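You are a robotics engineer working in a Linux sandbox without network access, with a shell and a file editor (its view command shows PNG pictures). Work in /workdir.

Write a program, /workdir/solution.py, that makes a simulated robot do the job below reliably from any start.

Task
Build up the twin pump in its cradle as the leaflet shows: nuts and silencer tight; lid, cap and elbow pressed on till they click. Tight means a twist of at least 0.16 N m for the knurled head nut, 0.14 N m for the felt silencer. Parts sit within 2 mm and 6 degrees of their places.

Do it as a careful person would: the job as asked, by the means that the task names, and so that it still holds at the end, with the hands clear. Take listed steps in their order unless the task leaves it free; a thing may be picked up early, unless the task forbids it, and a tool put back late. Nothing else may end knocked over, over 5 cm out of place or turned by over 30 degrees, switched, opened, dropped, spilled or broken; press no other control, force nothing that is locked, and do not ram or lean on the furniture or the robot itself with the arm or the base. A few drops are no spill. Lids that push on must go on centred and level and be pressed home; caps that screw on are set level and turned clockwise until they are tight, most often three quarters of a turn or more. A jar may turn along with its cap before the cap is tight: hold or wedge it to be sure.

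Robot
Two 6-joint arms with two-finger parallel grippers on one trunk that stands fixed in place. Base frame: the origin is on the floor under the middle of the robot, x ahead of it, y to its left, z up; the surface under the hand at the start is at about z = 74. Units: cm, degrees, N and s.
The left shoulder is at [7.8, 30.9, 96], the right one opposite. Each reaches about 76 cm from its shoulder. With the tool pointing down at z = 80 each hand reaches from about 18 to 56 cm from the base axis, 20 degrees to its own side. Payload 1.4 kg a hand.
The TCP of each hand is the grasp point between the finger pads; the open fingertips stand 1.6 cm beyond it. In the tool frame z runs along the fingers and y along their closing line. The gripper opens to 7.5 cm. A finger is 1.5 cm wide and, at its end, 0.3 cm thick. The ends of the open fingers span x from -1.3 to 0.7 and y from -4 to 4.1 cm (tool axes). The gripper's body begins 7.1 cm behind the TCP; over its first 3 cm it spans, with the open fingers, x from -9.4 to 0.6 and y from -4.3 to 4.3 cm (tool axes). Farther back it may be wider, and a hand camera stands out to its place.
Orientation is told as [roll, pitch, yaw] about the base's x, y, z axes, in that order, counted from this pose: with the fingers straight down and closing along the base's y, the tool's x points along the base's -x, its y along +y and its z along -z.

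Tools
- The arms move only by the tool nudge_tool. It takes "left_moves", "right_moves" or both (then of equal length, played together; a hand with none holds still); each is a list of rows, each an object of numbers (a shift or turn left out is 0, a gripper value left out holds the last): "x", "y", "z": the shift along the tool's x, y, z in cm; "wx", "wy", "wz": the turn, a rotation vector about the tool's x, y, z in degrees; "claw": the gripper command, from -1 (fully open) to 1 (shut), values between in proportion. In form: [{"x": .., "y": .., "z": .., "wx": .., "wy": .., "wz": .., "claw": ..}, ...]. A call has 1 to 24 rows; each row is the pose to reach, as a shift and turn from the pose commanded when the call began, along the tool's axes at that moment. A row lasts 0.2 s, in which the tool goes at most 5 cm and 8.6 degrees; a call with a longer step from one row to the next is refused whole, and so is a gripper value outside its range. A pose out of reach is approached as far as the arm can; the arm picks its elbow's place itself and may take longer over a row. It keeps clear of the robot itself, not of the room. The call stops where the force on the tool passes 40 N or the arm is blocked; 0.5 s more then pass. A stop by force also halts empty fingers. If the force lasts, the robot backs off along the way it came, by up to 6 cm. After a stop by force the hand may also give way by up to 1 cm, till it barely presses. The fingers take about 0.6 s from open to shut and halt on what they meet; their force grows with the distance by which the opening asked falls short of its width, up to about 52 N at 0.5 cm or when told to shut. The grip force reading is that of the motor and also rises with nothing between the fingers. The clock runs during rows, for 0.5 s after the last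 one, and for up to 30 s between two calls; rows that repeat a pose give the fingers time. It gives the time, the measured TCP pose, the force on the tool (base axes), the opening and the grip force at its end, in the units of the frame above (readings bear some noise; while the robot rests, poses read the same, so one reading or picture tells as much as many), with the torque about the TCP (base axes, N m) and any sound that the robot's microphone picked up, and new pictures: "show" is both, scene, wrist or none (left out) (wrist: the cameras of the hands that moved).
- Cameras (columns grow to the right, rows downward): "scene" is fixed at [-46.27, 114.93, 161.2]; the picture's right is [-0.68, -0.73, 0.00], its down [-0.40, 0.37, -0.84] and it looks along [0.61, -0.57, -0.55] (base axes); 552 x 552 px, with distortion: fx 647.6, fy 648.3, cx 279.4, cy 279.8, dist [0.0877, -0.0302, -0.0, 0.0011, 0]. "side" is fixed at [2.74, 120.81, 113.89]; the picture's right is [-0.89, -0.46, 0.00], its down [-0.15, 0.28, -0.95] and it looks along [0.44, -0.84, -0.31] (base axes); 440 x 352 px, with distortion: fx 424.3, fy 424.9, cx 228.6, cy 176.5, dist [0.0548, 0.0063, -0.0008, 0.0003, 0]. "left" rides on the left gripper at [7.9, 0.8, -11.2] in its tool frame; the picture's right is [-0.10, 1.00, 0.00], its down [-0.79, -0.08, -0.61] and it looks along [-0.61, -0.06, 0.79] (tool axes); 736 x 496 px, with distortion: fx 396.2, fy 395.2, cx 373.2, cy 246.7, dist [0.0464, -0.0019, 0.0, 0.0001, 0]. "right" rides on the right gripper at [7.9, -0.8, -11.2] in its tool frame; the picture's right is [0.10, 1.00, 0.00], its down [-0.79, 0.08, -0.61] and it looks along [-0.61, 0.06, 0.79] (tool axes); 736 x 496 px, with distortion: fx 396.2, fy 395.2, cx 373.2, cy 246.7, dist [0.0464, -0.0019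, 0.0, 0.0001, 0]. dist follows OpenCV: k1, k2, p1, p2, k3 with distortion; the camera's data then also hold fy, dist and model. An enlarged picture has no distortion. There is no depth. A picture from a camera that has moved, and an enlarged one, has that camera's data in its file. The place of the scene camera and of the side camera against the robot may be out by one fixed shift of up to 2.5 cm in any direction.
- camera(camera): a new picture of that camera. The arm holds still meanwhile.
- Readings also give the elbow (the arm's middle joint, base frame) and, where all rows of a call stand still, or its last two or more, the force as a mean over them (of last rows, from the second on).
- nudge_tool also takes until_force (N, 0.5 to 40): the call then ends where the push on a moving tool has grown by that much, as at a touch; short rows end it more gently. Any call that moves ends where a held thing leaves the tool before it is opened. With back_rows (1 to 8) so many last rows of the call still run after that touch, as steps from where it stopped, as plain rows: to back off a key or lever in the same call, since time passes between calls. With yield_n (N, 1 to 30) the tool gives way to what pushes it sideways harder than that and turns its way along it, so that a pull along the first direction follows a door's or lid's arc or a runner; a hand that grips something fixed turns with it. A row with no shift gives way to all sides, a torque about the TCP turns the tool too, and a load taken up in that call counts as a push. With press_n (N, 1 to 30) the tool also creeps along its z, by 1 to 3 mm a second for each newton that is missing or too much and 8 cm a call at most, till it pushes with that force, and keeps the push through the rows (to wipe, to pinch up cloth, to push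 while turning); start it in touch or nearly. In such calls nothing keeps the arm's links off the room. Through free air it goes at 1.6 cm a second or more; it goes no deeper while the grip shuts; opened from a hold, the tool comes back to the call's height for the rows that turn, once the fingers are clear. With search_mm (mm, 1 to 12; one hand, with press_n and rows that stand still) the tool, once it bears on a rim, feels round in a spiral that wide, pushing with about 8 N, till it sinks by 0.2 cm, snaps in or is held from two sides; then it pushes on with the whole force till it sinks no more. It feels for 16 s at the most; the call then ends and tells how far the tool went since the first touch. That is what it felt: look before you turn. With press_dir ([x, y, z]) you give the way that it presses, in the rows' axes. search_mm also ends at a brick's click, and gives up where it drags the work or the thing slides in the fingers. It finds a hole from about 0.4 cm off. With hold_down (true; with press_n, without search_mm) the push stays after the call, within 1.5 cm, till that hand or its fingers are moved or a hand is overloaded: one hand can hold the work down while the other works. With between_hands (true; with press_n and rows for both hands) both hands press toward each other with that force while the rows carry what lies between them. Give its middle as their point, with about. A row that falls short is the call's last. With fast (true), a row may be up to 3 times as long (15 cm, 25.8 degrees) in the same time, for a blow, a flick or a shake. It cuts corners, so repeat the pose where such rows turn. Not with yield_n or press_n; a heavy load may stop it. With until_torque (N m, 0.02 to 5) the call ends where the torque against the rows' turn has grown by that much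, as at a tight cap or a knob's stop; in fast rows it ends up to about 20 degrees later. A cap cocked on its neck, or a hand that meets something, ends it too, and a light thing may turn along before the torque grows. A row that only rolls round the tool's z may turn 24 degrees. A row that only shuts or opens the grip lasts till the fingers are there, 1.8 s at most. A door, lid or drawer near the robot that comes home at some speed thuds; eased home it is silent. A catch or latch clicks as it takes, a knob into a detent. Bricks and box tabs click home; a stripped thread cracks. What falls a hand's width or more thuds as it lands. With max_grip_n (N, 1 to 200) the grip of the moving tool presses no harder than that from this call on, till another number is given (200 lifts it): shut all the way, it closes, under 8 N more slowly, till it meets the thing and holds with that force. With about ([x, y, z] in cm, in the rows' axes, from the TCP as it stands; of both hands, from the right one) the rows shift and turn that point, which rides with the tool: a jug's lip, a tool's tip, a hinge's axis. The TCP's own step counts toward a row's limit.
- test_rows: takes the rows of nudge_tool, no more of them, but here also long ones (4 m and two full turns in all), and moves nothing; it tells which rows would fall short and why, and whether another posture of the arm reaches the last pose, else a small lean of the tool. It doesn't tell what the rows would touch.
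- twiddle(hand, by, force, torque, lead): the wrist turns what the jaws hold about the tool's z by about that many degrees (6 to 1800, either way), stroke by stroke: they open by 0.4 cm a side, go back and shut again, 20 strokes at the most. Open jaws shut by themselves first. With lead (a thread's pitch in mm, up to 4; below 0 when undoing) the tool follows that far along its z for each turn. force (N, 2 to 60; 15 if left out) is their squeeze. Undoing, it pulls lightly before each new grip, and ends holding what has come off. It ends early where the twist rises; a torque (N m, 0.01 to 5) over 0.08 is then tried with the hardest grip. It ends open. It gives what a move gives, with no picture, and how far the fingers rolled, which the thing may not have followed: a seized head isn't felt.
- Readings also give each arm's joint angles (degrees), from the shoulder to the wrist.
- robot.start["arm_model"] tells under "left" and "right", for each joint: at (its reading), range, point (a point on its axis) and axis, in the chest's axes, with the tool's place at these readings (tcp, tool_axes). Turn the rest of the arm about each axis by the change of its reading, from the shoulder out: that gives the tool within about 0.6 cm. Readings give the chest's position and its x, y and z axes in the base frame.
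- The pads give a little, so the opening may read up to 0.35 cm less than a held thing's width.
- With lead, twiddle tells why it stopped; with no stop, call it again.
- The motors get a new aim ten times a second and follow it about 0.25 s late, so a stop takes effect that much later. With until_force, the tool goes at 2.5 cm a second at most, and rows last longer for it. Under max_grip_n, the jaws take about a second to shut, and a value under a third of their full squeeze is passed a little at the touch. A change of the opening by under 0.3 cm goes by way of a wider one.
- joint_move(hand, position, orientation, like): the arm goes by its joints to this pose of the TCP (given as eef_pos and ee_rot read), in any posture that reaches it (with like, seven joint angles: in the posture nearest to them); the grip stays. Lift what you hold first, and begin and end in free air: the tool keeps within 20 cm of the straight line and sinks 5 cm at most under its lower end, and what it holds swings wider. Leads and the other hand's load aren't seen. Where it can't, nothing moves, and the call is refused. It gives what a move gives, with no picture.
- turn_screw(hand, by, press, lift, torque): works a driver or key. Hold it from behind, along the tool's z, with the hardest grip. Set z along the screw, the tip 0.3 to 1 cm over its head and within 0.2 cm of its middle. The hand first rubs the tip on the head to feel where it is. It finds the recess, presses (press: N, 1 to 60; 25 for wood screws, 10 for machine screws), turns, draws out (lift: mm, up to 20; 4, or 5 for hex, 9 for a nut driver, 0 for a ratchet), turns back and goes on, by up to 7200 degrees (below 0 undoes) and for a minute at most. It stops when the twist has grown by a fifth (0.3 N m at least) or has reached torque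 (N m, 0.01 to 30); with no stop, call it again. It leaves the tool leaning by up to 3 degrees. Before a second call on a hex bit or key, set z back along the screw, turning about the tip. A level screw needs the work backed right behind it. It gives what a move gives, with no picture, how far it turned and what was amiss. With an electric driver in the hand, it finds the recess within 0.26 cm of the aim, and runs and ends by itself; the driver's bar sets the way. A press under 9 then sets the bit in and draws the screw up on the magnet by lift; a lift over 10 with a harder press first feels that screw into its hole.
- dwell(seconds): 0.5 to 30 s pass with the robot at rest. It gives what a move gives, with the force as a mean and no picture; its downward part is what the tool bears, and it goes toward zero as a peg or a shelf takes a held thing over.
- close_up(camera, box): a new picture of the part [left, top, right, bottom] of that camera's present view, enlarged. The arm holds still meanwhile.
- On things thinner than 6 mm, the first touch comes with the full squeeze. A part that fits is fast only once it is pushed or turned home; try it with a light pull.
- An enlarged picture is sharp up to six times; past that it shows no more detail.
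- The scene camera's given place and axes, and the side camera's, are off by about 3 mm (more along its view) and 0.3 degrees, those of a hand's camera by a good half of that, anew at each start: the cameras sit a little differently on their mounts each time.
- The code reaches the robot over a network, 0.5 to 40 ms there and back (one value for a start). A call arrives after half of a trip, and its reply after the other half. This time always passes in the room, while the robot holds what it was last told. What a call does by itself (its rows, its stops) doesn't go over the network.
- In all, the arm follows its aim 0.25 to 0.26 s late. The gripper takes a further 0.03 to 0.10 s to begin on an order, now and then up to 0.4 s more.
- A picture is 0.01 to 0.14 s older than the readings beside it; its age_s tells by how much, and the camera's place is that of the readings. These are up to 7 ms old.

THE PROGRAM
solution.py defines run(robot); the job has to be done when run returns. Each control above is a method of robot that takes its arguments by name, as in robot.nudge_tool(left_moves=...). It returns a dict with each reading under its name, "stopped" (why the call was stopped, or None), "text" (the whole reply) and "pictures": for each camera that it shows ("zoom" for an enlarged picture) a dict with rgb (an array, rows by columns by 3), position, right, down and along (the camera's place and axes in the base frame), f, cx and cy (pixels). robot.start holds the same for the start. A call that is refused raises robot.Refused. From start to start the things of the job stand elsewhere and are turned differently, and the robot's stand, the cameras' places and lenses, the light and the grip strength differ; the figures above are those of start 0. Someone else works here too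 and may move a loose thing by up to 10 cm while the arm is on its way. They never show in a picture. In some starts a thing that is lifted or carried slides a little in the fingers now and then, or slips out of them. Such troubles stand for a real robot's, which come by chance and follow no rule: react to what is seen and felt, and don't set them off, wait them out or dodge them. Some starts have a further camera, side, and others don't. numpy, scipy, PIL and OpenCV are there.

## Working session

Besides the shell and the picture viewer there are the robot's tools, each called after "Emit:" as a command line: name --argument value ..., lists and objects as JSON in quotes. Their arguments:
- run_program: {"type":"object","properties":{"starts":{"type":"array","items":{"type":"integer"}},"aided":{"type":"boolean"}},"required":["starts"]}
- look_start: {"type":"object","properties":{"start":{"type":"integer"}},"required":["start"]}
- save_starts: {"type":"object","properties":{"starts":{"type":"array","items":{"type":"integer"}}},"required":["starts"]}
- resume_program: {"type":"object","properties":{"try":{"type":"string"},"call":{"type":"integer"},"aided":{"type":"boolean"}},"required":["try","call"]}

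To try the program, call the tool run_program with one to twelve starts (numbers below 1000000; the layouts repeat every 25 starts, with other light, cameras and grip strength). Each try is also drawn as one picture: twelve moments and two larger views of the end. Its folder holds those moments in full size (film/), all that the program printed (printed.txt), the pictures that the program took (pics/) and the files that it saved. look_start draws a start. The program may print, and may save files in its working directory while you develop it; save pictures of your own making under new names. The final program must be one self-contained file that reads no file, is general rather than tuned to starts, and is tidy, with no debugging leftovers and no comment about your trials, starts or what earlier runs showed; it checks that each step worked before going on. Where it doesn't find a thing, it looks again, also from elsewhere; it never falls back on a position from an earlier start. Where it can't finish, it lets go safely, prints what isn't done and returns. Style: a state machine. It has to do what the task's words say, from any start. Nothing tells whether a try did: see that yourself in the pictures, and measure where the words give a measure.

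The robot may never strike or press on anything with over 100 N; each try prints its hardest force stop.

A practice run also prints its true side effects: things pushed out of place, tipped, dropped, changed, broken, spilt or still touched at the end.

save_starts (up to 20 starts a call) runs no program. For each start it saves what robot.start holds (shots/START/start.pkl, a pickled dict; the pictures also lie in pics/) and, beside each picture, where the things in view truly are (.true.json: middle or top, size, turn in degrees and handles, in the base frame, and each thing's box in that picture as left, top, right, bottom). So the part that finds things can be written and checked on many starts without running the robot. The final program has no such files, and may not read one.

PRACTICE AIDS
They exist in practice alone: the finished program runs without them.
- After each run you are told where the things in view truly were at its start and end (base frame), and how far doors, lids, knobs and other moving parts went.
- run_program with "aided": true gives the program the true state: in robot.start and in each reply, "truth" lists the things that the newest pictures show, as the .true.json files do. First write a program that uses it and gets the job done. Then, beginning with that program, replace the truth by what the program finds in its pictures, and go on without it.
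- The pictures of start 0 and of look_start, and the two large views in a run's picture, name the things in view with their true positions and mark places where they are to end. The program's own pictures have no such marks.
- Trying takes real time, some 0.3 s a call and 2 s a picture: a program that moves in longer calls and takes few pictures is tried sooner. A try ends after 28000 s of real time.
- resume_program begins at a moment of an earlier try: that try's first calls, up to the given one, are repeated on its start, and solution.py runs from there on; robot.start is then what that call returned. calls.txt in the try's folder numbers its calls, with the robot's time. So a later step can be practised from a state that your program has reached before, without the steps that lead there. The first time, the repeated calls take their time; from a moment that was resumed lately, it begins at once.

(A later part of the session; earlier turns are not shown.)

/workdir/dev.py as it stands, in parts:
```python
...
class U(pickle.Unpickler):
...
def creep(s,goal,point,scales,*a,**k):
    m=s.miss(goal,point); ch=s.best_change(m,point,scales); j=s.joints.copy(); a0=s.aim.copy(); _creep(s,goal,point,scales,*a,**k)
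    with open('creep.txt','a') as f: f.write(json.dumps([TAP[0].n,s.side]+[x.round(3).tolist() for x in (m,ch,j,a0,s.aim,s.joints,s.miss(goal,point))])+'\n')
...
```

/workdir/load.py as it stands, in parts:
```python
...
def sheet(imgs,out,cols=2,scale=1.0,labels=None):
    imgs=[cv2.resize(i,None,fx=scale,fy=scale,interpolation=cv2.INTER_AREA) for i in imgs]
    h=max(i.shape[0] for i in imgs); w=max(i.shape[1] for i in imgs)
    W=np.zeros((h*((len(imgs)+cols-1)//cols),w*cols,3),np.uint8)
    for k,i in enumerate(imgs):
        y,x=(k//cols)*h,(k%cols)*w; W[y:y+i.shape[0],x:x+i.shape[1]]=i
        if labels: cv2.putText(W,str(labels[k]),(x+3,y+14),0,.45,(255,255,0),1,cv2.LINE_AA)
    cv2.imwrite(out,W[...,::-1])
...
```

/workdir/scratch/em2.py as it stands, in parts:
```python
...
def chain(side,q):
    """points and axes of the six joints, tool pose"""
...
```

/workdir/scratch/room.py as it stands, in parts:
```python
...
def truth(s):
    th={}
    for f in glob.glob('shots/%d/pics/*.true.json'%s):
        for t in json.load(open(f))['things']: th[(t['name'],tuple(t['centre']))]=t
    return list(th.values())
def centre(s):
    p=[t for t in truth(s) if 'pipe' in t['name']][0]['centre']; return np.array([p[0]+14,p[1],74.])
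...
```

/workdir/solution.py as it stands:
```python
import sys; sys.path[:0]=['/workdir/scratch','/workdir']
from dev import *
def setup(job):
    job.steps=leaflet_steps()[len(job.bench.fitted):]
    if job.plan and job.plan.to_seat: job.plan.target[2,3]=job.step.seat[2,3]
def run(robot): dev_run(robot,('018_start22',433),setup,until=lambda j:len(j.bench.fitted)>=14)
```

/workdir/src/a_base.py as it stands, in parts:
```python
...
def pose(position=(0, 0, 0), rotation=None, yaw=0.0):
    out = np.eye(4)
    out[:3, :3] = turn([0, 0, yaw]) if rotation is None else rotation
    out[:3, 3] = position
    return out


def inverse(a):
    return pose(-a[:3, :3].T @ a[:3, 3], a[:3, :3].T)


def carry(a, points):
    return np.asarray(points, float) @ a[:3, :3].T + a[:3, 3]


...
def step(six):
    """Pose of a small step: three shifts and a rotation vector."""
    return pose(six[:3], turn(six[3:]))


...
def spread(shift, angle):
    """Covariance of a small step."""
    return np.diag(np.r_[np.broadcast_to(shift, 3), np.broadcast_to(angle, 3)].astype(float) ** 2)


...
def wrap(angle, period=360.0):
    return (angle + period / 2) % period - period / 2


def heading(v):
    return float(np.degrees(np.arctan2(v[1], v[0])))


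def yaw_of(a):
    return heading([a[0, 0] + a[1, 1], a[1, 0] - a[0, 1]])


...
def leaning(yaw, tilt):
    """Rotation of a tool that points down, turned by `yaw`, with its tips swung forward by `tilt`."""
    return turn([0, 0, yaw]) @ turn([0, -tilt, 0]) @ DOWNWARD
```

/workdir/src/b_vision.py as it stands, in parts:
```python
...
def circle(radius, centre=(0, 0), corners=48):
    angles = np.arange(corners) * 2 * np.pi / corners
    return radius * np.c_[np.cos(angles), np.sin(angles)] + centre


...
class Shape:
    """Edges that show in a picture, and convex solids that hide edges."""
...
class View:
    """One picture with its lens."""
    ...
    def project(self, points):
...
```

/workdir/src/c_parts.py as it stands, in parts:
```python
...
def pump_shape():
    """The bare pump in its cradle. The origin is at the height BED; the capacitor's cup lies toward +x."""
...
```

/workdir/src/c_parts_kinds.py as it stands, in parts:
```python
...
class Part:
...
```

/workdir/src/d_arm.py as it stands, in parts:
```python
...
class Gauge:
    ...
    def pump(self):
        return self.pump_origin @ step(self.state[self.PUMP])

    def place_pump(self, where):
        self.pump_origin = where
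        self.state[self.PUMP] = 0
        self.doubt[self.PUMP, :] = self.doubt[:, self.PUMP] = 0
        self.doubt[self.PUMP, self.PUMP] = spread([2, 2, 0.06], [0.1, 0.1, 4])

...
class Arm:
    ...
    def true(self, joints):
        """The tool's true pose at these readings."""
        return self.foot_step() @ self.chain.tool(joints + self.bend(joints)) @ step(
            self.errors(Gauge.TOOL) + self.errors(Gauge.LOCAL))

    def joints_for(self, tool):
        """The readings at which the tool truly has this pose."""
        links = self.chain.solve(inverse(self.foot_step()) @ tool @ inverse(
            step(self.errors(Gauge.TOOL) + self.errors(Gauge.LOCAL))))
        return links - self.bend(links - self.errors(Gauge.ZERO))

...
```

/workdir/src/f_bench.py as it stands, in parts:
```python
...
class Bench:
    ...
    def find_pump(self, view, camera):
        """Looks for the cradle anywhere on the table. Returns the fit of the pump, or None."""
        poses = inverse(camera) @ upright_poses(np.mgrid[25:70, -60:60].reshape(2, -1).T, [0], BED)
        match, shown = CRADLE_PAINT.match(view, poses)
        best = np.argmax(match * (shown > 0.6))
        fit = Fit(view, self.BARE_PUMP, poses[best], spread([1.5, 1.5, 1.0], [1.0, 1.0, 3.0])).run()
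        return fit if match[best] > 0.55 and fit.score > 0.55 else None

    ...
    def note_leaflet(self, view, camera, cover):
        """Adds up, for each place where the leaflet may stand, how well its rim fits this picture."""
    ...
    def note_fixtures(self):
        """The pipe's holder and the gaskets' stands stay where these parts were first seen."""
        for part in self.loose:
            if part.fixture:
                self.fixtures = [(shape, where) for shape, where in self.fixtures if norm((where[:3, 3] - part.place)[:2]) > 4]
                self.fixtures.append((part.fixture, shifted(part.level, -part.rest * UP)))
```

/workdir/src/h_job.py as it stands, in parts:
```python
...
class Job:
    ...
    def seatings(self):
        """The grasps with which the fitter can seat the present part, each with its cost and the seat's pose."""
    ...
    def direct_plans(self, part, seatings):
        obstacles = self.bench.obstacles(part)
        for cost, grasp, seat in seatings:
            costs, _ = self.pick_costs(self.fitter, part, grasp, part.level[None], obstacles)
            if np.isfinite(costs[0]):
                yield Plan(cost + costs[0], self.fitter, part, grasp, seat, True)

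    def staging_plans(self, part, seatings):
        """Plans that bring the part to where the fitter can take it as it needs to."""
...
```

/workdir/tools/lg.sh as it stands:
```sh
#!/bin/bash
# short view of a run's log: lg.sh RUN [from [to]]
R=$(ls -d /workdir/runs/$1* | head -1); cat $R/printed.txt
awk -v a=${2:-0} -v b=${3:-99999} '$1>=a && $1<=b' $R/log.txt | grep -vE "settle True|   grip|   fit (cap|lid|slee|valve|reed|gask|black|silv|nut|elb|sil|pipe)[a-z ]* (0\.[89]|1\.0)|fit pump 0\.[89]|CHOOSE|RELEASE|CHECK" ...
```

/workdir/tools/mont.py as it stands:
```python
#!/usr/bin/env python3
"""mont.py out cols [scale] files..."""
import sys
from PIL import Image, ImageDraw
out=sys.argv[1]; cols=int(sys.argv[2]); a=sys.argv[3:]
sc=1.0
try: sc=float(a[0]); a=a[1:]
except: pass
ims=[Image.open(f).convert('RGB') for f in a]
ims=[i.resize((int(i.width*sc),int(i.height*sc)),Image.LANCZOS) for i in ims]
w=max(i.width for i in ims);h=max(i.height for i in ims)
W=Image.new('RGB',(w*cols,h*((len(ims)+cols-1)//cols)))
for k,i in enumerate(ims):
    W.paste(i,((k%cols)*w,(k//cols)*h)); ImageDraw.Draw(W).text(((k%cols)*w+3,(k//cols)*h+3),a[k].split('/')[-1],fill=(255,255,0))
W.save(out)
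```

```bash
cd /workdir; tools/lg.sh 019
```

```text
stage: the hand met something
fitted 14 pump [37.4  26.34 74.33]
435 FITTED reed valve [-0.12 -5.99 14.97 -0.34 -1.51 178.43]
435 APPROACH gasket left gasket at [33.8 68.4] tilt 0 cost 2.0 -> seat 
437 TAKE gasket 
444 settle False [-0.57 -0.46 -0.27 -1.32 1.59 0.39]
447 settle False [0.42 0.21 0.25 -0.38 -0.42 0.08]
450 BRING gasket 
452 fit gasket 0.79 202 [-0.01 -0.02 0.12 -1.52 -0.39 -0.02]
452 hold [0.41 -0.02 0.37 -1.71 -0.8 0.01]
452 fit pump 0.72 929 [-0. -0.13 -0.03 0. -0.02 0.03]
452 INSERT gasket 
460 hold [0.42 -0.01 0.4 -3.21 -0.47 0.07]
460 fit pump 0.56 412 [0.01 0.1 0.02 0.17 -0. -0.03]
465 settle False [0.01 -0.04 0.42 -0.5 -1.12 -0.16]
466 sink 0.25 0.48 [-0.13 6.06 17.9 0.81 2.14 0.04] [-6.8 -0.3 -0.1] 2
467 sink 0.60 0.90 [-0.15 6.06 17. 0.81 1.84 0.05] [3.2 -0.6 2.6] 2
468 sink 0.60 0.84 [-0.13 6.09 16.16 0.81 1.67 0.15] [0.7 -0.2 1.7] 2
469 sink 0.60 1.04 [-0.16 6.15 15.11 0.87 2.94 0.14] [2.5 -1.4 2.5] 2
474 fit pump 0.70 738 [-0.05 0.03 -0. 0.12 0.01 -0. ]
474 FITTED gasket [-0.09 6.06 14.3 -0.05 -3.04 0.28]
474 APPROACH gasket right gasket at [52.3 -15.1] tilt 10 cost 2.3 -> [27.5 2.3] 
477 TAKE gasket 
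487 settle False [0.13 -0.04 0.04 -0.01 0.22 -0.58]
490 STAGE gasket 
493 hold [0.12 0.02 0.08 -0.61 0.29 -0.58]
496 sink 0.30 0.12 [-10.33 -23.66 0.06 0.56 -0.45 79. ] [-1.4 -1.9 2.7] 0
497 sink 0.23 0.06 [-10.32 -23.65 -0. 0.46 -0.43 79. ] [-3.9 -3.8 3.9] 0
500 APPROACH gasket left gasket at [27.5 2.5] tilt 0 cost 1.4 -> seat 
504 TAKE gasket 
514 settle False [-0.16 0.22 -0.14 0.63 0.17 0.09]
517 BRING gasket 
519 hold [-0.23 0. -0.14 0.01 0.29 0.18]
519 fit pump 0.65 766 [-0.12 0.02 0.02 0.08 0.15 0.05]
519 INSERT gasket 
526 hold [-0.21 0.01 -0.14 -0.05 0.41 0.22]
528 sink 0.25 0.55 [0.1 -6.04 18.1 -0.11 0.6 0.01] [-7.9 2.9 -0.9] 2
529 sink 0.25 0.37 [0.05 -5.99 17.73 0.02 1.31 0.04] [-3.2 1.2 0.3] 2
530 sink 0.60 0.77 [0.01 -5.94 16.97 0.27 1.54 0.04] [2.7 -2.2 3. ] 2
531 sink 0.60 0.59 [0.1 -5.97 16.38 0.07 1.36 0.05] [4.5 -2.2 3.1] 2
532 sink 0.60 0.56 [0.08 -5.96 15.82 0.18 1.37 0.04] [-1.4 0.2 2.1] 2
533 sink 0.52 0.59 [0.04 -5.98 15.23 0.09 1.18 0.03] [0.4 -0.4 1.9] 2
538 FITTED gasket [-0.09 -5.96 14.95 0.44 0.04 0.16]
538 APPROACH black head left black head at [54.7 66.8] tilt 35 cost 1.2 -> [37.5 54.3] 
540 TAKE black head 
550 settle False [0.1 0.02 0.22 0.16 0.76 0.43]
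553 STAGE black head 
556 hold [0.07 0. 0.27 0.14 0.82 0.45]
560 settle False [0.11 0.18 0.29 0.34 -0.35 0.02]
561 sink 0.19 0.36 [0.42 27.85 -0.38 -0.66 0.26 38.87] [-3.4 -1.7 6. ] 2
562 sink 0.15 -0.00 [0.44 27.8 -0.38 -0.65 0.39 38.82] [-3.8 -2.7 5.3] 2
563 sink 0.15 0.00 [0.44 27.8 -0.38 -0.65 0.39 38.82] [-2.7 -2.6 5.4] 2
566 APPROACH black head left black head at [37.3 54.2] tilt 0 cost 0.0 -> seat 
568 TAKE black head 
579 BRING black head 
581 hold [-0.11 -0. -0.46 0.03 -2.35 0.01]
581 INSERT black head 
584 settle False [-0.81 -0.03 0.34 0.02 1.77 -0.21]
591 settle False [-0.15 -0. 0.25 -0.58 -0.18 -0.3 ]
592 hold [-0.07 -0. -0.53 -0.06 -2.67 0.03]
596 sink 0.25 0.56 [0.1 6.08 18.18 0.41 0.37 0.23] [-8.3 0. -3.9] 2
597 sink 0.25 0.15 [0.1 6.13 18.04 0.43 0.62 0.35] [-6.7 -0.6 -2.7] 2
598 sink 0.25 0.62 [0.05 6.09 17.42 0.35 1.68 0.13] [0.8 0.1 -1.2] 2
599 sink 0.60 1.44 [-0.06 6.05 15.98 0.34 1.61 0.12] [4.7 -0.3 -0.3] 2
600 sink 0.60 1.00 [-0.05 5.97 14.98 0.27 2.6 -0.02] [-4. 0.2 -0.6] 2
601 sink 0.20 0.41 [-0.1 5.98 14.57 0.32 3.41 -0.04] [-5.4 0.2 -1.3] 2
606 fit pump 0.74 838 [-0.1 -0.01 -0.02 0.1 0.1 -0.07]
606 FITTED black head [-0.04 6.03 14.28 0.02 0.03 0.27]
606 APPROACH silver head right silver head at [38.2 -19.7] tilt 0 cost 0.5 -> [27.5 0.3] 
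610 TAKE silver head 
621 STAGE silver head 
623 RECOVER silver head 
625 APPROACH silver head right silver head at [38.7 -19.5] tilt 0 cost 0.5 -> [27.5 0.3] 
627 fit silver head 0.03 198 [0.14 -0.07 0. -0.01 -0.08 1.21]
629 fit pump 0.00 0 [0. 0. 0. 0. 0. 0.]
629 scan 7
632 scan 7
634 fit pump 0.00 0 [0. 0. 0. 0. 0. 0.]
634 scan 7
636 scan 8
636 APPROACH silver head left silver head at [26.6 0.1] tilt 0 cost 0.2 -> seat 
641 TAKE silver head 
648 settle False [0.07 -0.11 0.04 -0.53 0.12 0.04]
651 settle False [0.84 -0.15 0.08 0.14 -2.47 -0.09]
654 BRING silver head 
656 hold [0.11 -0.03 0.1 -1.18 -0.73 0.14]
656 fit pump 0.72 665 [-0.12 0.12 0.01 0.15 0.21 0.23]
656 INSERT silver head 
664 hold [0.1 -0.03 0.11 -1.08 -0.72 0.13]
664 fit pump 0.79 364 [0.09 -0.01 0.07 -0. 0.12 0.05]
669 sink 0.25 0.71 [-0.08 -6.23 18.08 -0.83 1.13 179.87] [-4.7 3.1 -2.3] 2
670 sink 0.25 0.89 [-0.1 -6.11 17.19 -0.37 2.5 -179.96] [-4.8 1.6 -1.8] 2
671 sink 0.60 0.72 [-0.16 -6.19 16.47 -0.35 2.42 179.91] [2.5 0.7 -0.5] 2
672 sink 0.60 0.69 [-0.17 -6.17 15.79 -0.47 2.35 179.93] [2.7 0.7 0.5] 2
673 sink 0.60 0.51 [-0.15 -6.17 15.28 -0.46 2.26 179.94] [0.9 0.7 0.6] 2
674 sink 0.28 0.11 [-0.16 -6.18 15.17 -0.21 2.18 179.9 ] [-2.1 2.3 4.2] 2
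675 sink 0.20 0.02 [-0.16 -6.15 15.15 -0.22 2.29 179.92] [-4.2 1.7 4.3] 2
676 sink 0.20 0.01 [-0.16 -6.18 15.14 -0.21 2.29 179.79] [-4.9 1.8 4.9] 2
677 bear [-0. -0. -5.] [-0.16 -6.15 15.15 -0.21 2.31 179.9 ] [0.5 0.5 7.9] 2
678 bear [-0. -0. -7.] [-0.1 -6. 15.13 -0.23 2.22 -179.95] [1.2 -1. 11.4] 2
683 fit pump 0.70 587 [-0.06 -0.11 0. 0.01 0.18 -0.12]
683 FITTED silver head [-0.1 -6.09 15.25 0.44 0.11 179.99]
683 APPROACH nut left nut at [49.2 17.5] tilt 0 cost 0.3 -> seat 
685 fit nut 0.71 115 [0.01 -0.13 -0.02 -0.07 -0.24 -0. ]
685 TAKE nut 
692 settle False [0.07 -0.03 0.35 0.29 -0.26 -0.04]
695 BRING nut 
697 fit nut 0.79 73 [0.05 0. -0.01 -0.23 0.38 0. ]
697 hold [0.07 0. 0.04 -0.27 0. -0.02]
697 INSERT nut 
705 fit nut 0.66 73 [-0. -0.02 0.01 -0.05 0.27 -0.01]
705 fit nut 0.67 72 [-0. -0.02 0.01 -0.03 0.32 -0. ]
705 hold [0.07 -0.02 0.05 -0.32 0.27 -0.03]
705 fit pump 0.77 523 [0.1 -0.06 0.04 -0.11 -0.19 -0.1 ]
706 sink 0.25 0.54 [3.41 6.06 18.19 -0.19 1.08 0.18] [-3.7 0. 1.2] 2
707 sink 0.25 0.32 [3.34 5.91 17.87 -0.16 1.73 -0. ] [-5.5 0.7 0.8] 2
708 sink 0.60 -0.04 [3.44 5.98 17.91 -0.23 -0.14 0.14] [10.2 0.9 9.6] 2
709 bear [-0. -0. -5.] [3.4 5.9 17.8 -0.11 -0. -0.1 ] [-5.5 -0.4 6.8] 2
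710 bear [-0. -0. -7.] [3.43 5.95 17.77 -0.11 -0.11 -0.05] [4. -0.2 13.8] 2
711 SCREW nut 
712 twiddle [2.96 5.36 16.65 0.18 2.4 -119.9 ] time_s: 903.3
716 fit pump 0.73 1105 [0. -0.13 -0.01 -0.04 -0.07 -0.23]
716 FITTED nut [3.36 5.91 18.03 -0.98 0.37 -0. ]
```

```bash
cd /workdir; ./py - <<'EOF'
from dev import *
for l in open('runs/019_start22/creep.txt'):
    n,side,m,ch,j,a0,a,j1,m1=json.loads(l); m,ch,j,a0,a,j1,m1=map(np.array,(m,ch,j,a0,a,j1,m1))
    if 438<n<466 or 644<n<652: print(n,'want',ch,'lag0',a0-j,'got',j1-j,'lag',a-j1)
for c in (433,452,581,656):
    job=U(open('runs/019_start22/ck/%d.pkl'%c,'rb')).load(); print(c,job.fitter.lags)
EOF
sed -n '/^#621/,/^#625/p' runs/019_start22/texts.txt | grep -E "^#|right_(eef|width|wrist)|stopped|heard"; sed -n '/^#712/,/^#714/p' runs/019_start22/texts.txt | grep -vE "right_|chest|elbow"
```

```text
441 want [ 0.    0.   -0.87  0.   -1.73 -0.52] lag0 [ 0.41  1.21 -2.33  1.17 -0.93  0.  ] got [-0.05  0.42 -0.6   0.23 -0.59 -0.63] lag [ 0.46  0.8  -2.25  0.94 -1.45 -0.24]
442 want [ 0.46  0.   -0.73  0.    0.    0.46] lag0 [ 0.46  0.8  -2.25  0.94 -1.45 -0.24] got [ 0.22 -0.12  0.06 -0.44  0.02  0.23] lag [ 0.51  0.92 -2.75  1.38 -1.47  0.3 ]
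443 want [ 0.   -0.44  0.    0.   -0.77 -0.23] lag0 [ 0.51  0.92 -2.75  1.38 -1.47  0.3 ] got [ 0.09 -0.34 -0.01  0.24 -0.32 -0.4 ] lag [ 0.43 -0.97 -2.74  1.14 -1.61 -0.18]
444 want [ 0.    0.    0.   -0.46 -0.17  0.5 ] lag0 [ 0.43 -0.97 -2.74  1.14 -1.61 -0.18] got [ 0.16 -0.34 -0.21 -1.55 -0.23  0.33] lag [ 0.27 -0.62 -2.52  0.73 -1.49  0.24]
445 want [0.   0.   1.38 0.   0.39 0.  ] lag0 [ 0.27 -0.62 -2.52  0.73 -1.49  0.24] got [-0.09  0.2   2.9  -0.08  1.7   0.29] lag [ 0.35 -0.82 -1.13  0.82 -0.68 -0.05]
446 want [ 0.    0.   -1.71  0.   -1.31  0.16] lag0 [ 0.35 -0.82 -1.13  0.82 -0.68 -0.05] got [ 0.05 -0.14  0.18 -0.48 -0.55 -0.03] lag [ 0.31 -0.68 -2.48  1.3  -1.22  0.25]
447 want [ 0.    0.   -1.64  0.37 -0.71  0.  ] lag0 [ 0.31 -0.68 -2.48  1.3  -1.22  0.25] got [-0.02 -0.04 -0.86  0.36 -0.2  -0.01] lag [ 0.32 -0.64 -2.6   1.16 -1.44  0.25]
453 want [ 0.39 -0.23  0.   -0.46  1.32  0.61] lag0 [-0.21 -0.43 -0.6   0.44 -0.64 -0.24] got [ 1.02 -0.01  0.03 -0.73  1.67  1.02] lag [-0.21 -1.03 -0.63  0.21  0.14 -0.35]
454 want [-0.51 -0.41  0.24  0.    0.   -0.23] lag0 [-0.21 -1.03 -0.63  0.21  0.14 -0.35] got [-0.32 -0.1   1.27 -0.37 -0.05 -0.02] lag [-0.53 -1.17 -0.79  0.58  0.19 -0.47]
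455 want [-0.3  -0.92  0.   -0.68  0.   -0.29] lag0 [-0.53 -1.17 -0.79  0.58  0.19 -0.47] got [-0.18 -0.15  0.11 -0.96  0.03  0.02] lag [-0.53 -1.57 -0.91  0.3   0.15 -0.67]
457 want [ 0.   -0.57  0.    0.    0.28  0.  ] lag0 [-0.61 -1.26 -1.24  0.8  -0.7  -0.55] got [-0.18 -0.09 -0.06  0.02  0.49  0.02] lag [-0.43 -1.51 -1.18  0.78  0.21 -0.57]
458 want [ 0.   -0.43  0.    0.   -0.42 -0.28] lag0 [-0.43 -1.51 -1.18  0.78  0.21 -0.57] got [ 0.19 -0.03 -0.04  0.19 -0.29 -0.01] lag [-0.62 -1.74 -1.14  0.59 -0.87 -0.73]
459 want [ 0.   -0.45  0.    0.    0.   -0.31] lag0 [-0.62 -1.74 -1.14  0.59 -0.87 -0.73] got [-0.07 -0.25  0.04 -0.2   0.07  0.03] lag [-0.55 -1.77 -1.18  0.79 -0.94 -0.95]
461 want [ 0.56 -0.18  0.    0.    1.17  0.26] lag0 [-0.55 -1.77 -1.18  0.79 -0.94 -0.95] got [ 1.04 -0.14 -0.03  0.03  1.41  0.73] lag [-0.12 -1.73 -1.14  0.76  0.17 -0.51]
462 want [-0.31  0.    0.    0.    0.   -0.34] lag0 [-0.12 -1.73 -1.14  0.76  0.17 -0.51] got [-0.19 -0.07 -0.01 -0.02 -0.01 -0.09] lag [-0.5  -1.66 -1.14  0.78  0.18 -0.62]
463 want [0.   0.   0.   0.   0.43 0.  ] lag0 [-0.5  -1.66 -1.14  0.78  0.18 -0.62] got [ 0.03 -0.04 -0.04  0.07  0.3   0.03] lag [-0.53 -1.61 -1.09  0.71  0.39 -0.65]
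464 want [0.   0.17 0.   0.   0.22 0.  ] lag0 [-0.53 -1.61 -1.09  0.71  0.39 -0.65] got [-0.03  0.75  0.07 -0.02  0.24  0.07] lag [-0.5   0.26 -1.16  0.74  0.28 -0.72]
465 want [ 0.   -0.57  0.    0.    0.    0.  ] lag0 [-0.5   0.26 -1.16  0.74  0.28 -0.72] got [-0.09  0.24 -0.07  0.02 -0.09 -0.09] lag [-0.41 -1.68 -1.09  0.71  0.37 -0.63]
645 want [ 0.    0.88  0.   -0.54  2.36  0.  ] lag0 [-0.1   0.44  0.29 -0.62  2.1  -0.57] got [ 0.05  0.67  0.13 -0.37  1.18  0.03] lag [-0.16  0.39  0.16 -0.56  2.33 -0.6 ]
646 want [ 0.    0.    0.   -0.23  1.33  0.  ] lag0 [-0.16  0.39  0.16 -0.56  2.33 -0.6 ] got [-0.    0.04  0.36 -0.63  0.87  0.09] lag [-0.15  0.36 -0.2  -0.07  2.26 -0.69]
647 want [ 0.    0.    0.   -0.23  0.48  0.  ] lag0 [-0.15  0.36 -0.2  -0.07  2.26 -0.69] got [-0.12  0.04  0.    0.02 -0.08 -0.12] lag [-0.04  0.32 -0.2  -0.23  2.62 -0.58]
648 want [ 0.   0.   0.  -0.3  0.2  0. ] lag0 [-0.04  0.32 -0.2  -0.23  2.62 -0.58] got [ 0.08  0.   -0.05  0.08  0.43  0.07] lag [-0.12  0.32 -0.15 -0.49  2.32 -0.65]
649 want [ 0.    0.    0.66 -1.34  0.    0.  ] lag0 [-0.12  0.32 -0.15 -0.49  2.32 -0.65] got [ 0.01  0.17 -0.01 -0.16  0.    0.01] lag [-0.13  0.14  0.47 -1.13  2.32 -0.66]
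650 want [ 0.    0.    0.35 -0.82  0.    0.  ] lag0 [-0.13  0.14  0.47 -1.13  2.32 -0.66] got [-0.01  0.04  0.06 -1.02 -0.01  0.02] lag [-0.12  0.1   0.62 -0.6   2.33 -0.68]
651 want [-0.31  0.    0.    0.59 -0.69 -0.22] lag0 [-0.12  0.1   0.62 -0.6   2.33 -0.68] got [-0.32 -0.05  0.39  1.26 -2.59 -0.15] lag [-0.38  0.15  0.23  0.51  0.89 -0.66]
433 [[-0.29 -0.81 -0.44 -0.51 -0.3  -0.32]
 [ 0.17  0.77  0.39  0.28  0.47  0.02]]
452 [[-0.29 -0.81 -0.74 -0.06 -0.6  -0.26]
 [ 0.17  0.78  0.24  0.28  0.32  0.02]]
581 [[-0.29 -0.81 -1.19  0.14 -1.02 -0.13]
 [ 0.    0.48 -0.2   0.43  0.06 -0.07]]
656 [[-0.29 -0.81 -1.36  0.03 -0.71 -0.13]
 [ 0.    0.25 -0.2   1.03  0.6  -0.07]]
#621 nudge_tool {'right_moves': 7}
right_eef_pos: [37.82, -20.63, 83.71]
right_wrist_force: [-1.7, 0.1, -5.0]
right_width: 5.58
#622 nudge_tool {'right_moves': 9}
right_eef_pos: [27.12, -0.68, 83.96]
right_wrist_force: [-4.4, -6.9, -2.5]
right_width: 5.58
#623 nudge_tool {'right_moves': 5}
right_eef_pos: [27.92, -0.82, 78.11]
right_wrist_force: [0.4, 0.9, 0.7]
right_width: 0.01
stopped in row 5 (right hand): the held thing left the tool; the commanded pose is now the measured one
#624 nudge_tool {'right_moves': 2}
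right_eef_pos: [28.46, -0.78, 78.22]
right_wrist_force: [0.7, -0.3, 0.9]
right_width: 7.12
#625 nudge_tool {'right_moves': 1}
#712 twiddle {'hand': 'left', 'by': 1800, 'force': 25, 'torque': 0.22, 'lead': 1.0}
time_s: 903.3
left_eef_pos: [41.3, 31.17, 93.04]
left_ee_rot: [0.4, -0.1, -121.8]
left_wrist_force: [3.1, 0.1, -0.2]
left_ft_torque: [-0.11, 0.02, 0.04]
left_width: 1.9
left_finger_force: 22.2
left_joint angles: [4.3, 13.5, 0.0, 100.8, 65.4, 89.7, -117.5]
fingers rolled: 93.0
strokes: 5
stopped: the arm has no room for the strokes
#713 nudge_tool {'left_moves': 2}
time_s: 904.5
left_eef_pos: [41.27, 31.17, 93.01]
left_ee_rot: [0.4, -0.1, -121.8]
left_wrist_force: [4.8, 0.6, 0.2]
left_mean force: [4.72, 0.56, 1.62]
left_ft_torque: [-0.03, 0.04, 0.03]
left_width: 2.7
left_finger_force: 0.0
left_joint angles: [4.3, 13.5, 0.0, 100.9, 65.4, 89.7, -117.5]
left joints allow a turn about the tool's z of: [0.0, -240.0]
#714 nudge_tool {'left_moves': 9}
```

```bash
cd /workdir; R=runs/019_start22; sed -n '/^#711/,/^#712/p' $R/texts.txt | grep -vE "right_|chest|elbow"; ./py tools/mont.py /tmp/m.png 3 0.75 $R/ov/0460_gasket.jpg $R/ov/0502_gasket.jpg $R/ov/0526_gasket.jpg $R/ov/0664_silver_head.jpg $R/ov/0705_nut.jpg $R/ov/0716_nut.jpg; ls $R/ov | tr '\n' ' ' | cut -c1-900
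```

```text
#711 nudge_tool {'left_moves': 2}
time_s: 874.5
left_eef_pos: [41.46, 32.12, 94.03]
left_ee_rot: [0.3, -3.0, -1.9]
left_wrist_force: [4.0, -0.2, 9.0]
left_ft_torque: [0.11, 0.12, -0.02]
left_width: 1.94
left_finger_force: 58.1
left_joint angles: [-2.8, 25.7, 0.0, 81.6, 69.7, 90.1, -4.7]
left joints allow a turn about the tool's z of: [110.0, -130.0]
#712 twiddle {'hand': 'left', 'by': 1800, 'force': 25, 'torque': 0.22, 'lead': 1.0}
0435_pump.jpg 0435_reed_valve.jpg 0437_gasket.jpg 0439_gasket.jpg 0452_gasket.jpg 0452_pump.jpg 0460_gasket.jpg 0460_pump.jpg 0474_gasket.jpg 0474_pump.jpg 0477_gasket.jpg 0479_gasket.jpg 0493_gasket.jpg 0504_gasket.jpg 0506_gasket.jpg 0519_gasket.jpg 0519_pump.jpg 0526_gasket.jpg 0526_pump.jpg 0538_gasket.jpg 0538_pump.jpg 0540_black_head.jpg 0542_black_head.jpg 0556_black_head.jpg 0568_black_head.jpg 0570_black_head.jpg 0581_black_head.jpg 0581_pump.jpg 0592_black_head.jpg 0592_pump.jpg 0606_black_head.jpg 0606_pump.jpg 0610_silver_head.jpg 0612_silver_head.jpg 0627_silver_head.jpg 0629_pump.jpg 0632_pump.jpg 0634_pump.jpg 0636_pump.jpg 0641_silver_head.jpg 0643_silver_head.jpg 0656_pump.jpg 0656_silver_head.jpg 0664_pump.jpg 0664_silver_head.jpg 0683_pump.jpg 0683_silver_head.jpg 0685_nut.jpg 0687_nut.jpg 0697_nut.jpg 0697_pump.jpg 0705_nut.jpg 0705_pump.jpg 0716_nut.jpg 0716_pump.jpgTraceback (most recent call last):
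  File "/workdir/tools/mont.py", line 9, in <module>
    ims=[Image.open(f).convert('RGB') for f in a]
         ~~~~~~~~~~^^^
    fp = builtins.open(filename, "rb")
FileNotFoundError: [Errno 2] No such file or directory: 'runs/019_start22/ov/0502_gasket.jpg'
```

View /tmp/m.png

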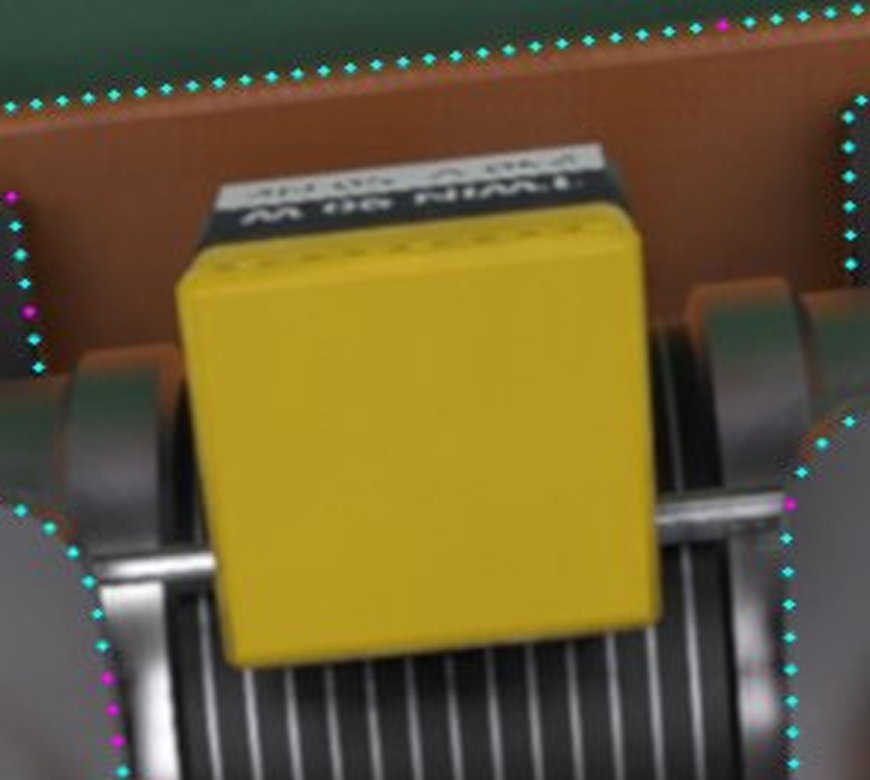

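```bash
cd /workdir; R=runs/019_start22; ./py tools/mont.py /tmp/m.png 3 0.75 $R/ov/0460_gasket.jpg $R/ov/0506_gasket.jpg $R/ov/0526_gasket.jpg $R/ov/0664_silver_head.jpg $R/ov/0705_nut.jpg $R/ov/0716_nut.jpg
```

```text
(no output)
```

View /tmp/m.png

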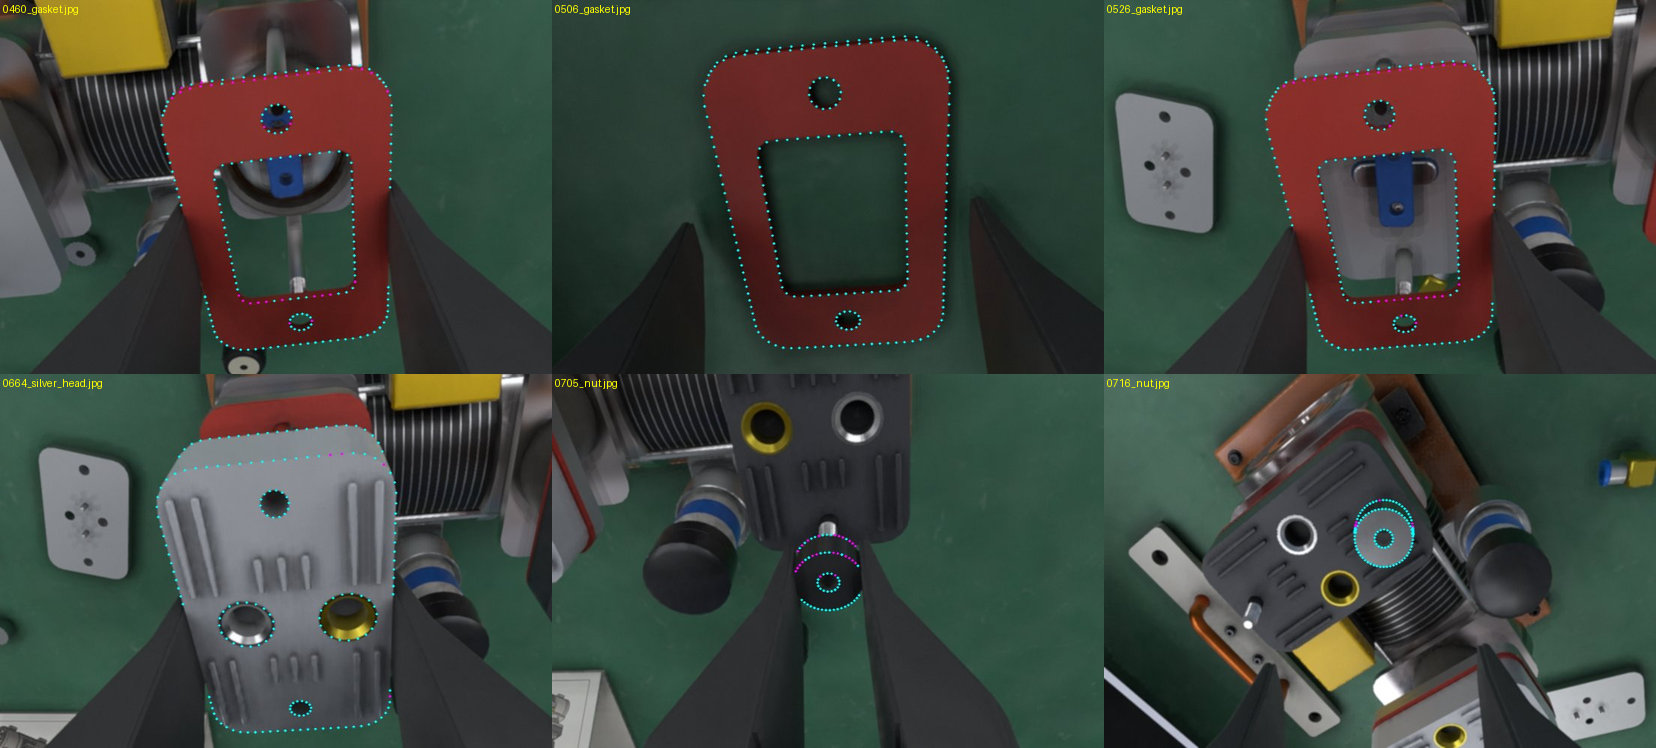

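```bash
cd /workdir
cat scratch/room.py | head -30; cat scratch/lay.py; python3 -c "
import json;d=json.load(open('/workdir/shots/3/pics/000_scene.true.json'));print(str(d)[:700])"
```

```text
from protos import *
def truth(s):
    th={}
    for f in glob.glob('shots/%d/pics/*.true.json'%s):
        for t in json.load(open(f))['things']: th[(t['name'],tuple(t['centre']))]=t
    return list(th.values())
def centre(s):
    p=[t for t in truth(s) if 'pipe' in t['name']][0]['centre']; return np.array([p[0]+14,p[1],74.])
if __name__=='__main__':
  imgs=[]
  for s in (3,6,9,13,19,8):
    d=pickle.load(open('shots/%d/start.pkl'%s,'rb')); v=View(d['pictures']['scene']); C=centre(s)
    f=Fit(v,make('pump'),inverse(v.stated)@pose(C),spread(1.5,.3)).run(4,2500)
    W=f.pose@inverse(pose(C)); img=cv2.resize(v.rgb,None,fx=1,fy=1)
    def ln(P,c=(0,255,255),off=0):
        q=v.project(carry(W,np.array(P,float)+off))
        for a,b in zip(q,np.roll(q,1,0)): cv2.line(img,tuple(a.astype(int)),tuple(b.astype(int)),c,1,cv2.LINE_AA)
    ln([(26,-9,0),(22,-51,0),(35.5,-51.5,27),(40,-11,27)],off=C)
    ln([(13,40,89),(13,-40,89),(-10,-40,89),(-10,40,89)],(255,0,255)); ln([(13,40,89),(13,-40,89),(13,-40,84),(13,40,84)],(255,0,255))
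    ln([(-26,70,0),(-26,-65,0),(48,-65,0),(48,70,0)],(255,255,0),C)
    imgs.append(img); print(s,f.score)
  sheet(imgs,'/tmp/h.png',3,.9)
from room import *
for s in range(25):
    C=centre(s); print(s,C[:2],' '.join('%s(%.0f,%.0f,%.0f)'%(''.join(w[0] for w in t['name'].split()),t['centre'][0],t['centre'][1],t['yaw']) for t in sorted(truth(s),key=lambda t:t['name']) if 'pipe' not in t['name'] and 'gasket' not in t['name']))
{'time_s': 0.0, 'things': [{'name': 'twin cylinder sleeve', 'centre': [23.7, 45.1, 75.6], 'size': [5.0, 5.0, 3.2], 'yaw': 41.0, 'tilt': 0, 'foot_top_z': [74.0, 77.2], 'box': [329, 437, 357, 469]}, {'name': 'pegged valve plate', 'centre': [65.3, 19.3, 74.8], 'size': [5.6, 8.8, 1.7], 'yaw': 98.0, 'tilt': 0, 'foot_top_z': [74.0, 75.7], 'box': [225, 250, 267, 281]}, {'name': 'reed valve', 'centre': [31.2, 39.3, 74.4], 'size': [3.0, 3.4, 0.8], 'yaw': 47.0, 'tilt': 0, 'foot_top_z': [74.0, 74.8], 'box': [318, 402, 333, 420]}, {'name': 'head gasket', 'centre': [40.5, 63.0, 75.8], 'size': [5.6, 8.8, 0.3], 'yaw': -90.0, 'tilt': 0, 'foot_top_z': [75.7, 76.0], 'box': [185, 455, 238, 504]}, {'name': 'bla
```

```bash
cd /workdir; cat > scratch/offline.py <<'EOF'
"""offline Job with true layout; no robot"""
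from load import *
from room import truth,centre
class Fake:
    class Refused(Exception): pass
    def __init__(s,st): s.start=pickle.load(open('/workdir/shots/%d/start.pkl'%st,'rb'))
NM={'sleeve':SLEEVE,'plate':PLATE,'reed':REED,'gasket':GASKET,'black':BLACK_HEAD,'silver':SILVER_HEAD,'pipe':PIPE,'capacitor':CAPACITOR,'nut':NUT,'silencer':SILENCER}
def make_job(st):
    job=Job(Fake(st)); b=job.bench; C=centre(st)
    b.gauge.state[:]=0
    b.place_pump(pose(C)); v=View(job.robot.start['pictures']['scene'])
    f=b.find_pump(v,v.stated); b.note_leaflet(v,b.gauge.pump@inverse(f.pose),Shape())
    for t in truth(st):
        k=[v for n,v in NM.items() if n in t['name']][0]
        rest={GASKET:1.7,PIPE:0.3}.get(k,0.0)
        b.loose.append(Part(k,pose([*t['centre'][:2],TABLE+rest],yaw=t['yaw']+90+180*(k is SILVER_HEAD)),rest))
    b.note_fixtures(); job.fitter=job.hands[0 if C[1]>0 else 1]
    for h in job.hands:
        sg=h.chain.sign; h.joints=h.joints_for(pose([22,-52*sg,102],leaning(-50*sg,5))); h.aim=h.joints.copy()
    return job
if __name__=='__main__':
  for st in map(int,sys.argv[1:]):
    job=make_job(st); out=[]; t0=time.process_time()
    while job.steps:
        k=job.step.kind; parts=[p for p in job.bench.loose if p.kind is k]
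        seat=job.step.seat
        if parts:
            S=job.seatings()
            if not S: out.append('NOSEAT '+k.name)
            plans=[pl for p in parts for pl in job.direct_plans(p,S)]
            if not plans:
                plans=[pl for p in parts for pl in job.staging_plans(p,S)]
                if plans: out.append('s:%s%s%d'%(k.name[:3],plans[0].hand.side[0].upper(),plans[0].grasp.tilt))
            if plans: part=min(plans,key=lambda p:p.cost).part
            else:
                part=parts[0]; r=[np.hypot(*(part.place-h.chain.foot)[:2]) for h in job.hands]; h=job.hands[np.argmin(r)]
                out.append('DRAG:%s(%.0f,%.0f r%.0f yaw%.0f)'%(k.name,*(part.place-job.bench.gauge.pump[:3,3])[:2],min(r),wrap(yaw_of(part.pose)-heading(part.place-h.chain.foot),180)))
            job.bench.loose.remove(part)
        job.bench.fitted.append(Part(k,seat)); job.steps.pop(0)
    print(st,job.bench.gauge.pump[:2,3],' '.join(out),'%.0fs'%(time.process_time()-t0),flush=True)
EOF
(./py scratch/offline.py $(seq 0 2 24) > /tmp/a.txt 2>&1 &) ; ./py scratch/offline.py $(seq 1 2 24) > /tmp/b.txt 2>&1; sleep 15; cat /tmp/a.txt /tmp/b.txt | sort -n
```

```text
0 [38. 26.] s:gasR5 s:silR0 s:nutL15 s:nutL15 DRAG:nut(21,50 r70 yaw-82) 13s
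1 [43. 31.] s:reeL40 DRAG:reed valve(19,-10 r56 yaw-10) s:gasL25 s:gasL25 s:blaL40 s:nutL35 s:nutL35 s:nutL35 19s
2 [43. 21.] s:capL45 s:sleL30 s:valL25 s:gasR15 s:blaL5 s:silR0 s:nutL20 s:nutL20 s:nutR30 20s
3 [43. 21.] s:capL35 DRAG:valve plate(22,-2 r60 yaw18) s:gasR15 DRAG:black head(30,36 r73 yaw21) s:silR0 s:nutL20 s:nutL20 13s
4 [43. 21.] s:sleL30 DRAG:reed valve(-18,-39 r22 yaw23) s:gasR15 s:blaL30 s:silR5 s:nutL25 s:nutL25 s:nutR40 16s
5 [43. 31.] s:sleL25 DRAG:reed valve(13,-5 r50 yaw-80) s:gasL25 s:gasL25 DRAG:black head(13,46 r69 yaw-24) s:silR25 s:nutR45 s:nutR45 DRAG:nut(12,1 r49 yaw-5) 16s
6 [43. 21.] s:sleL30 s:valL50 s:valL50 s:reeR0 DRAG:reed valve(9,-8 r49 yaw-67) s:gasR15 DRAG:black head(29,42 r74 yaw1) s:silR0 s:nutL30 s:nutL30 19s
7 [43. 21.] s:capL30 s:sleL35 s:valL35 s:reeL30 DRAG:reed valve(12,-14 r54 yaw57) s:gasR10 s:blaL40 s:silR0 s:nutR0 s:nutR35 20s
8 [ 43. -29.] s:capR35 s:gasL0 s:gasR50 DRAG:black head(30,20 r71 yaw-82) s:silR20 s:nutL15 s:nutL20 s:nutR30 20s
9 [43. 21.] s:capL45 s:sleR15 s:valR40 DRAG:valve plate(25,11 r62 yaw67) s:reeR0 DRAG:reed valve(-10,-7 r31 yaw50) s:gasR15 DRAG:black head(15,39 r60 yaw-90) s:silL0 s:nutL35 s:nutL35 19s
10 [38. 26.] s:capL25 s:sleL25 DRAG:reed valve(-19,-21 r28 yaw-11) s:gasR5 s:blaL45 s:silR0 s:nutR5 12s
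11 [43. 26.] s:capL30 s:sleL25 s:sleL25 DRAG:valve plate(26,0 r64 yaw-84) s:gasR15 s:silR0 s:nutL15 17s
12 [43. 21.] s:sleL30 s:reeR15 s:gasR15 s:blaL50 s:silR0 s:nutR30 12s
13 [43. 21.] s:capL40 s:sleR0 s:valL25 DRAG:reed valve(-10,-1 r29 yaw-1) DRAG:reed valve(14,3 r51 yaw-78) s:gasR15 DRAG:black head(20,30 r61 yaw66) DRAG:nut(31,38 r74 yaw37) 14s
14 [38. 26.] DRAG:reed valve(15,-4 r47 yaw63) s:gasR5 DRAG:black head(34,22 r68 yaw85) s:nutL35 s:nutR50 s:nutR50 15s
15 [43. 21.] s:capL30 s:sleL30 s:valL0 s:gasR15 DRAG:black head(27,32 r68 yaw72) s:silR15 s:nutR0 14s
16 [38. 26.] s:sleL30 s:valL30 DRAG:valve plate(-11,-16 r29 yaw58) DRAG:reed valve(-16,-47 r18 yaw45) s:gasR5 DRAG:black head(34,31 r72 yaw59) s:silL5 s:nutL20 16s
17 [ 43. -29.] s:valR30 s:gasL0 s:gasR50 s:blaL0 s:nutL20 DRAG:nut(11,-54 r71 yaw-73) 14s
18 [38. 26.] s:valR0 DRAG:valve plate(20,22 r55 yaw-82) DRAG:reed valve(8,-14 r44 yaw70) s:gasR5 DRAG:black head(30,44 r73 yaw-87) s:nutL30 DRAG:nut(8,-45 r41 yaw41) 13s
19 [43. 21.] s:sleR0 DRAG:valve plate(22,19 r60 yaw77) DRAG:valve plate(28,5 r65 yaw-57) s:reeR25 s:gasR15 DRAG:black head(18,42 r64 yaw-62) s:silR0 s:nutL45 15s
20 [43. 21.] s:sleR25 s:reeL25 DRAG:reed valve(-3,18 r36 yaw-25) s:gasR10 s:blaL40 s:silR0 s:nutL25 s:nutL25 17s
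21 [43. 21.] s:sleL25 s:valR40 DRAG:reed valve(-18,-34 r25 yaw24) s:gasR15 DRAG:black head(24,36 r67 yaw-55) s:silR0 s:nutL40 s:nutL40 s:nutL40 18s
22 [38. 26.] s:sleL30 s:gasR5 s:blaL35 s:silR0 s:nutR10 13s
23 [43. 21.] s:valR0 s:gasR15 DRAG:black head(22,45 r69 yaw-47) DRAG:silver head(8,-19 r53 yaw-36) s:nutL40 s:nutL40 s:nutL40 17s
24 [43. 26.] s:valL35 DRAG:valve plate(-20,-15 r25 yaw-42) s:reeL25 s:gasR15 DRAG:black head(28,38 r73 yaw46) 11s
```

```bash
cd /workdir; cat > scratch/others.py <<'EOF'
from offline import *
imgs=[]
for st in range(25):
    d=pickle.load(open('/workdir/shots/%d/start.pkl'%st,'rb')); v=View(d['pictures']['scene']); C=centre(st)
    f=Fit(v,pump_shape(),inverse(v.stated)@pose(C+[0,0,.3]),spread(1.5,.3)).run(2,1500)
    W=f.pose@inverse(pose(C+[0,0,.3]))
    X,Y=np.meshgrid(np.arange(38,-24,-.2),np.arange(52,-52,-.2),indexing='ij')
    px=v.project(carry(W,np.stack([X+C[0],Y+C[1],np.full(X.shape,75.5)],-1))).astype(np.float32)
    im=cv2.remap(v.rgb,px,None,cv2.INTER_CUBIC); im=(255*(im/255.)**.75).astype(np.uint8)
    for t in truth(st):
        c=np.array(t['centre'])-C; cv2.circle(im,(int((52-c[1])*5),int((38-c[0])*5)),3,(255,0,255) if 'silencer' not in t['name'] else (0,255,255),-1)
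    imgs.append(im)
sheet(imgs[:12],'/tmp/m.png',3,1.0,list(range(12))); sheet(imgs[12:],'/tmp/m2.png',3,1.0,list(range(12,25)))
EOF
./py scratch/others.py
```

```text
(no output)
```

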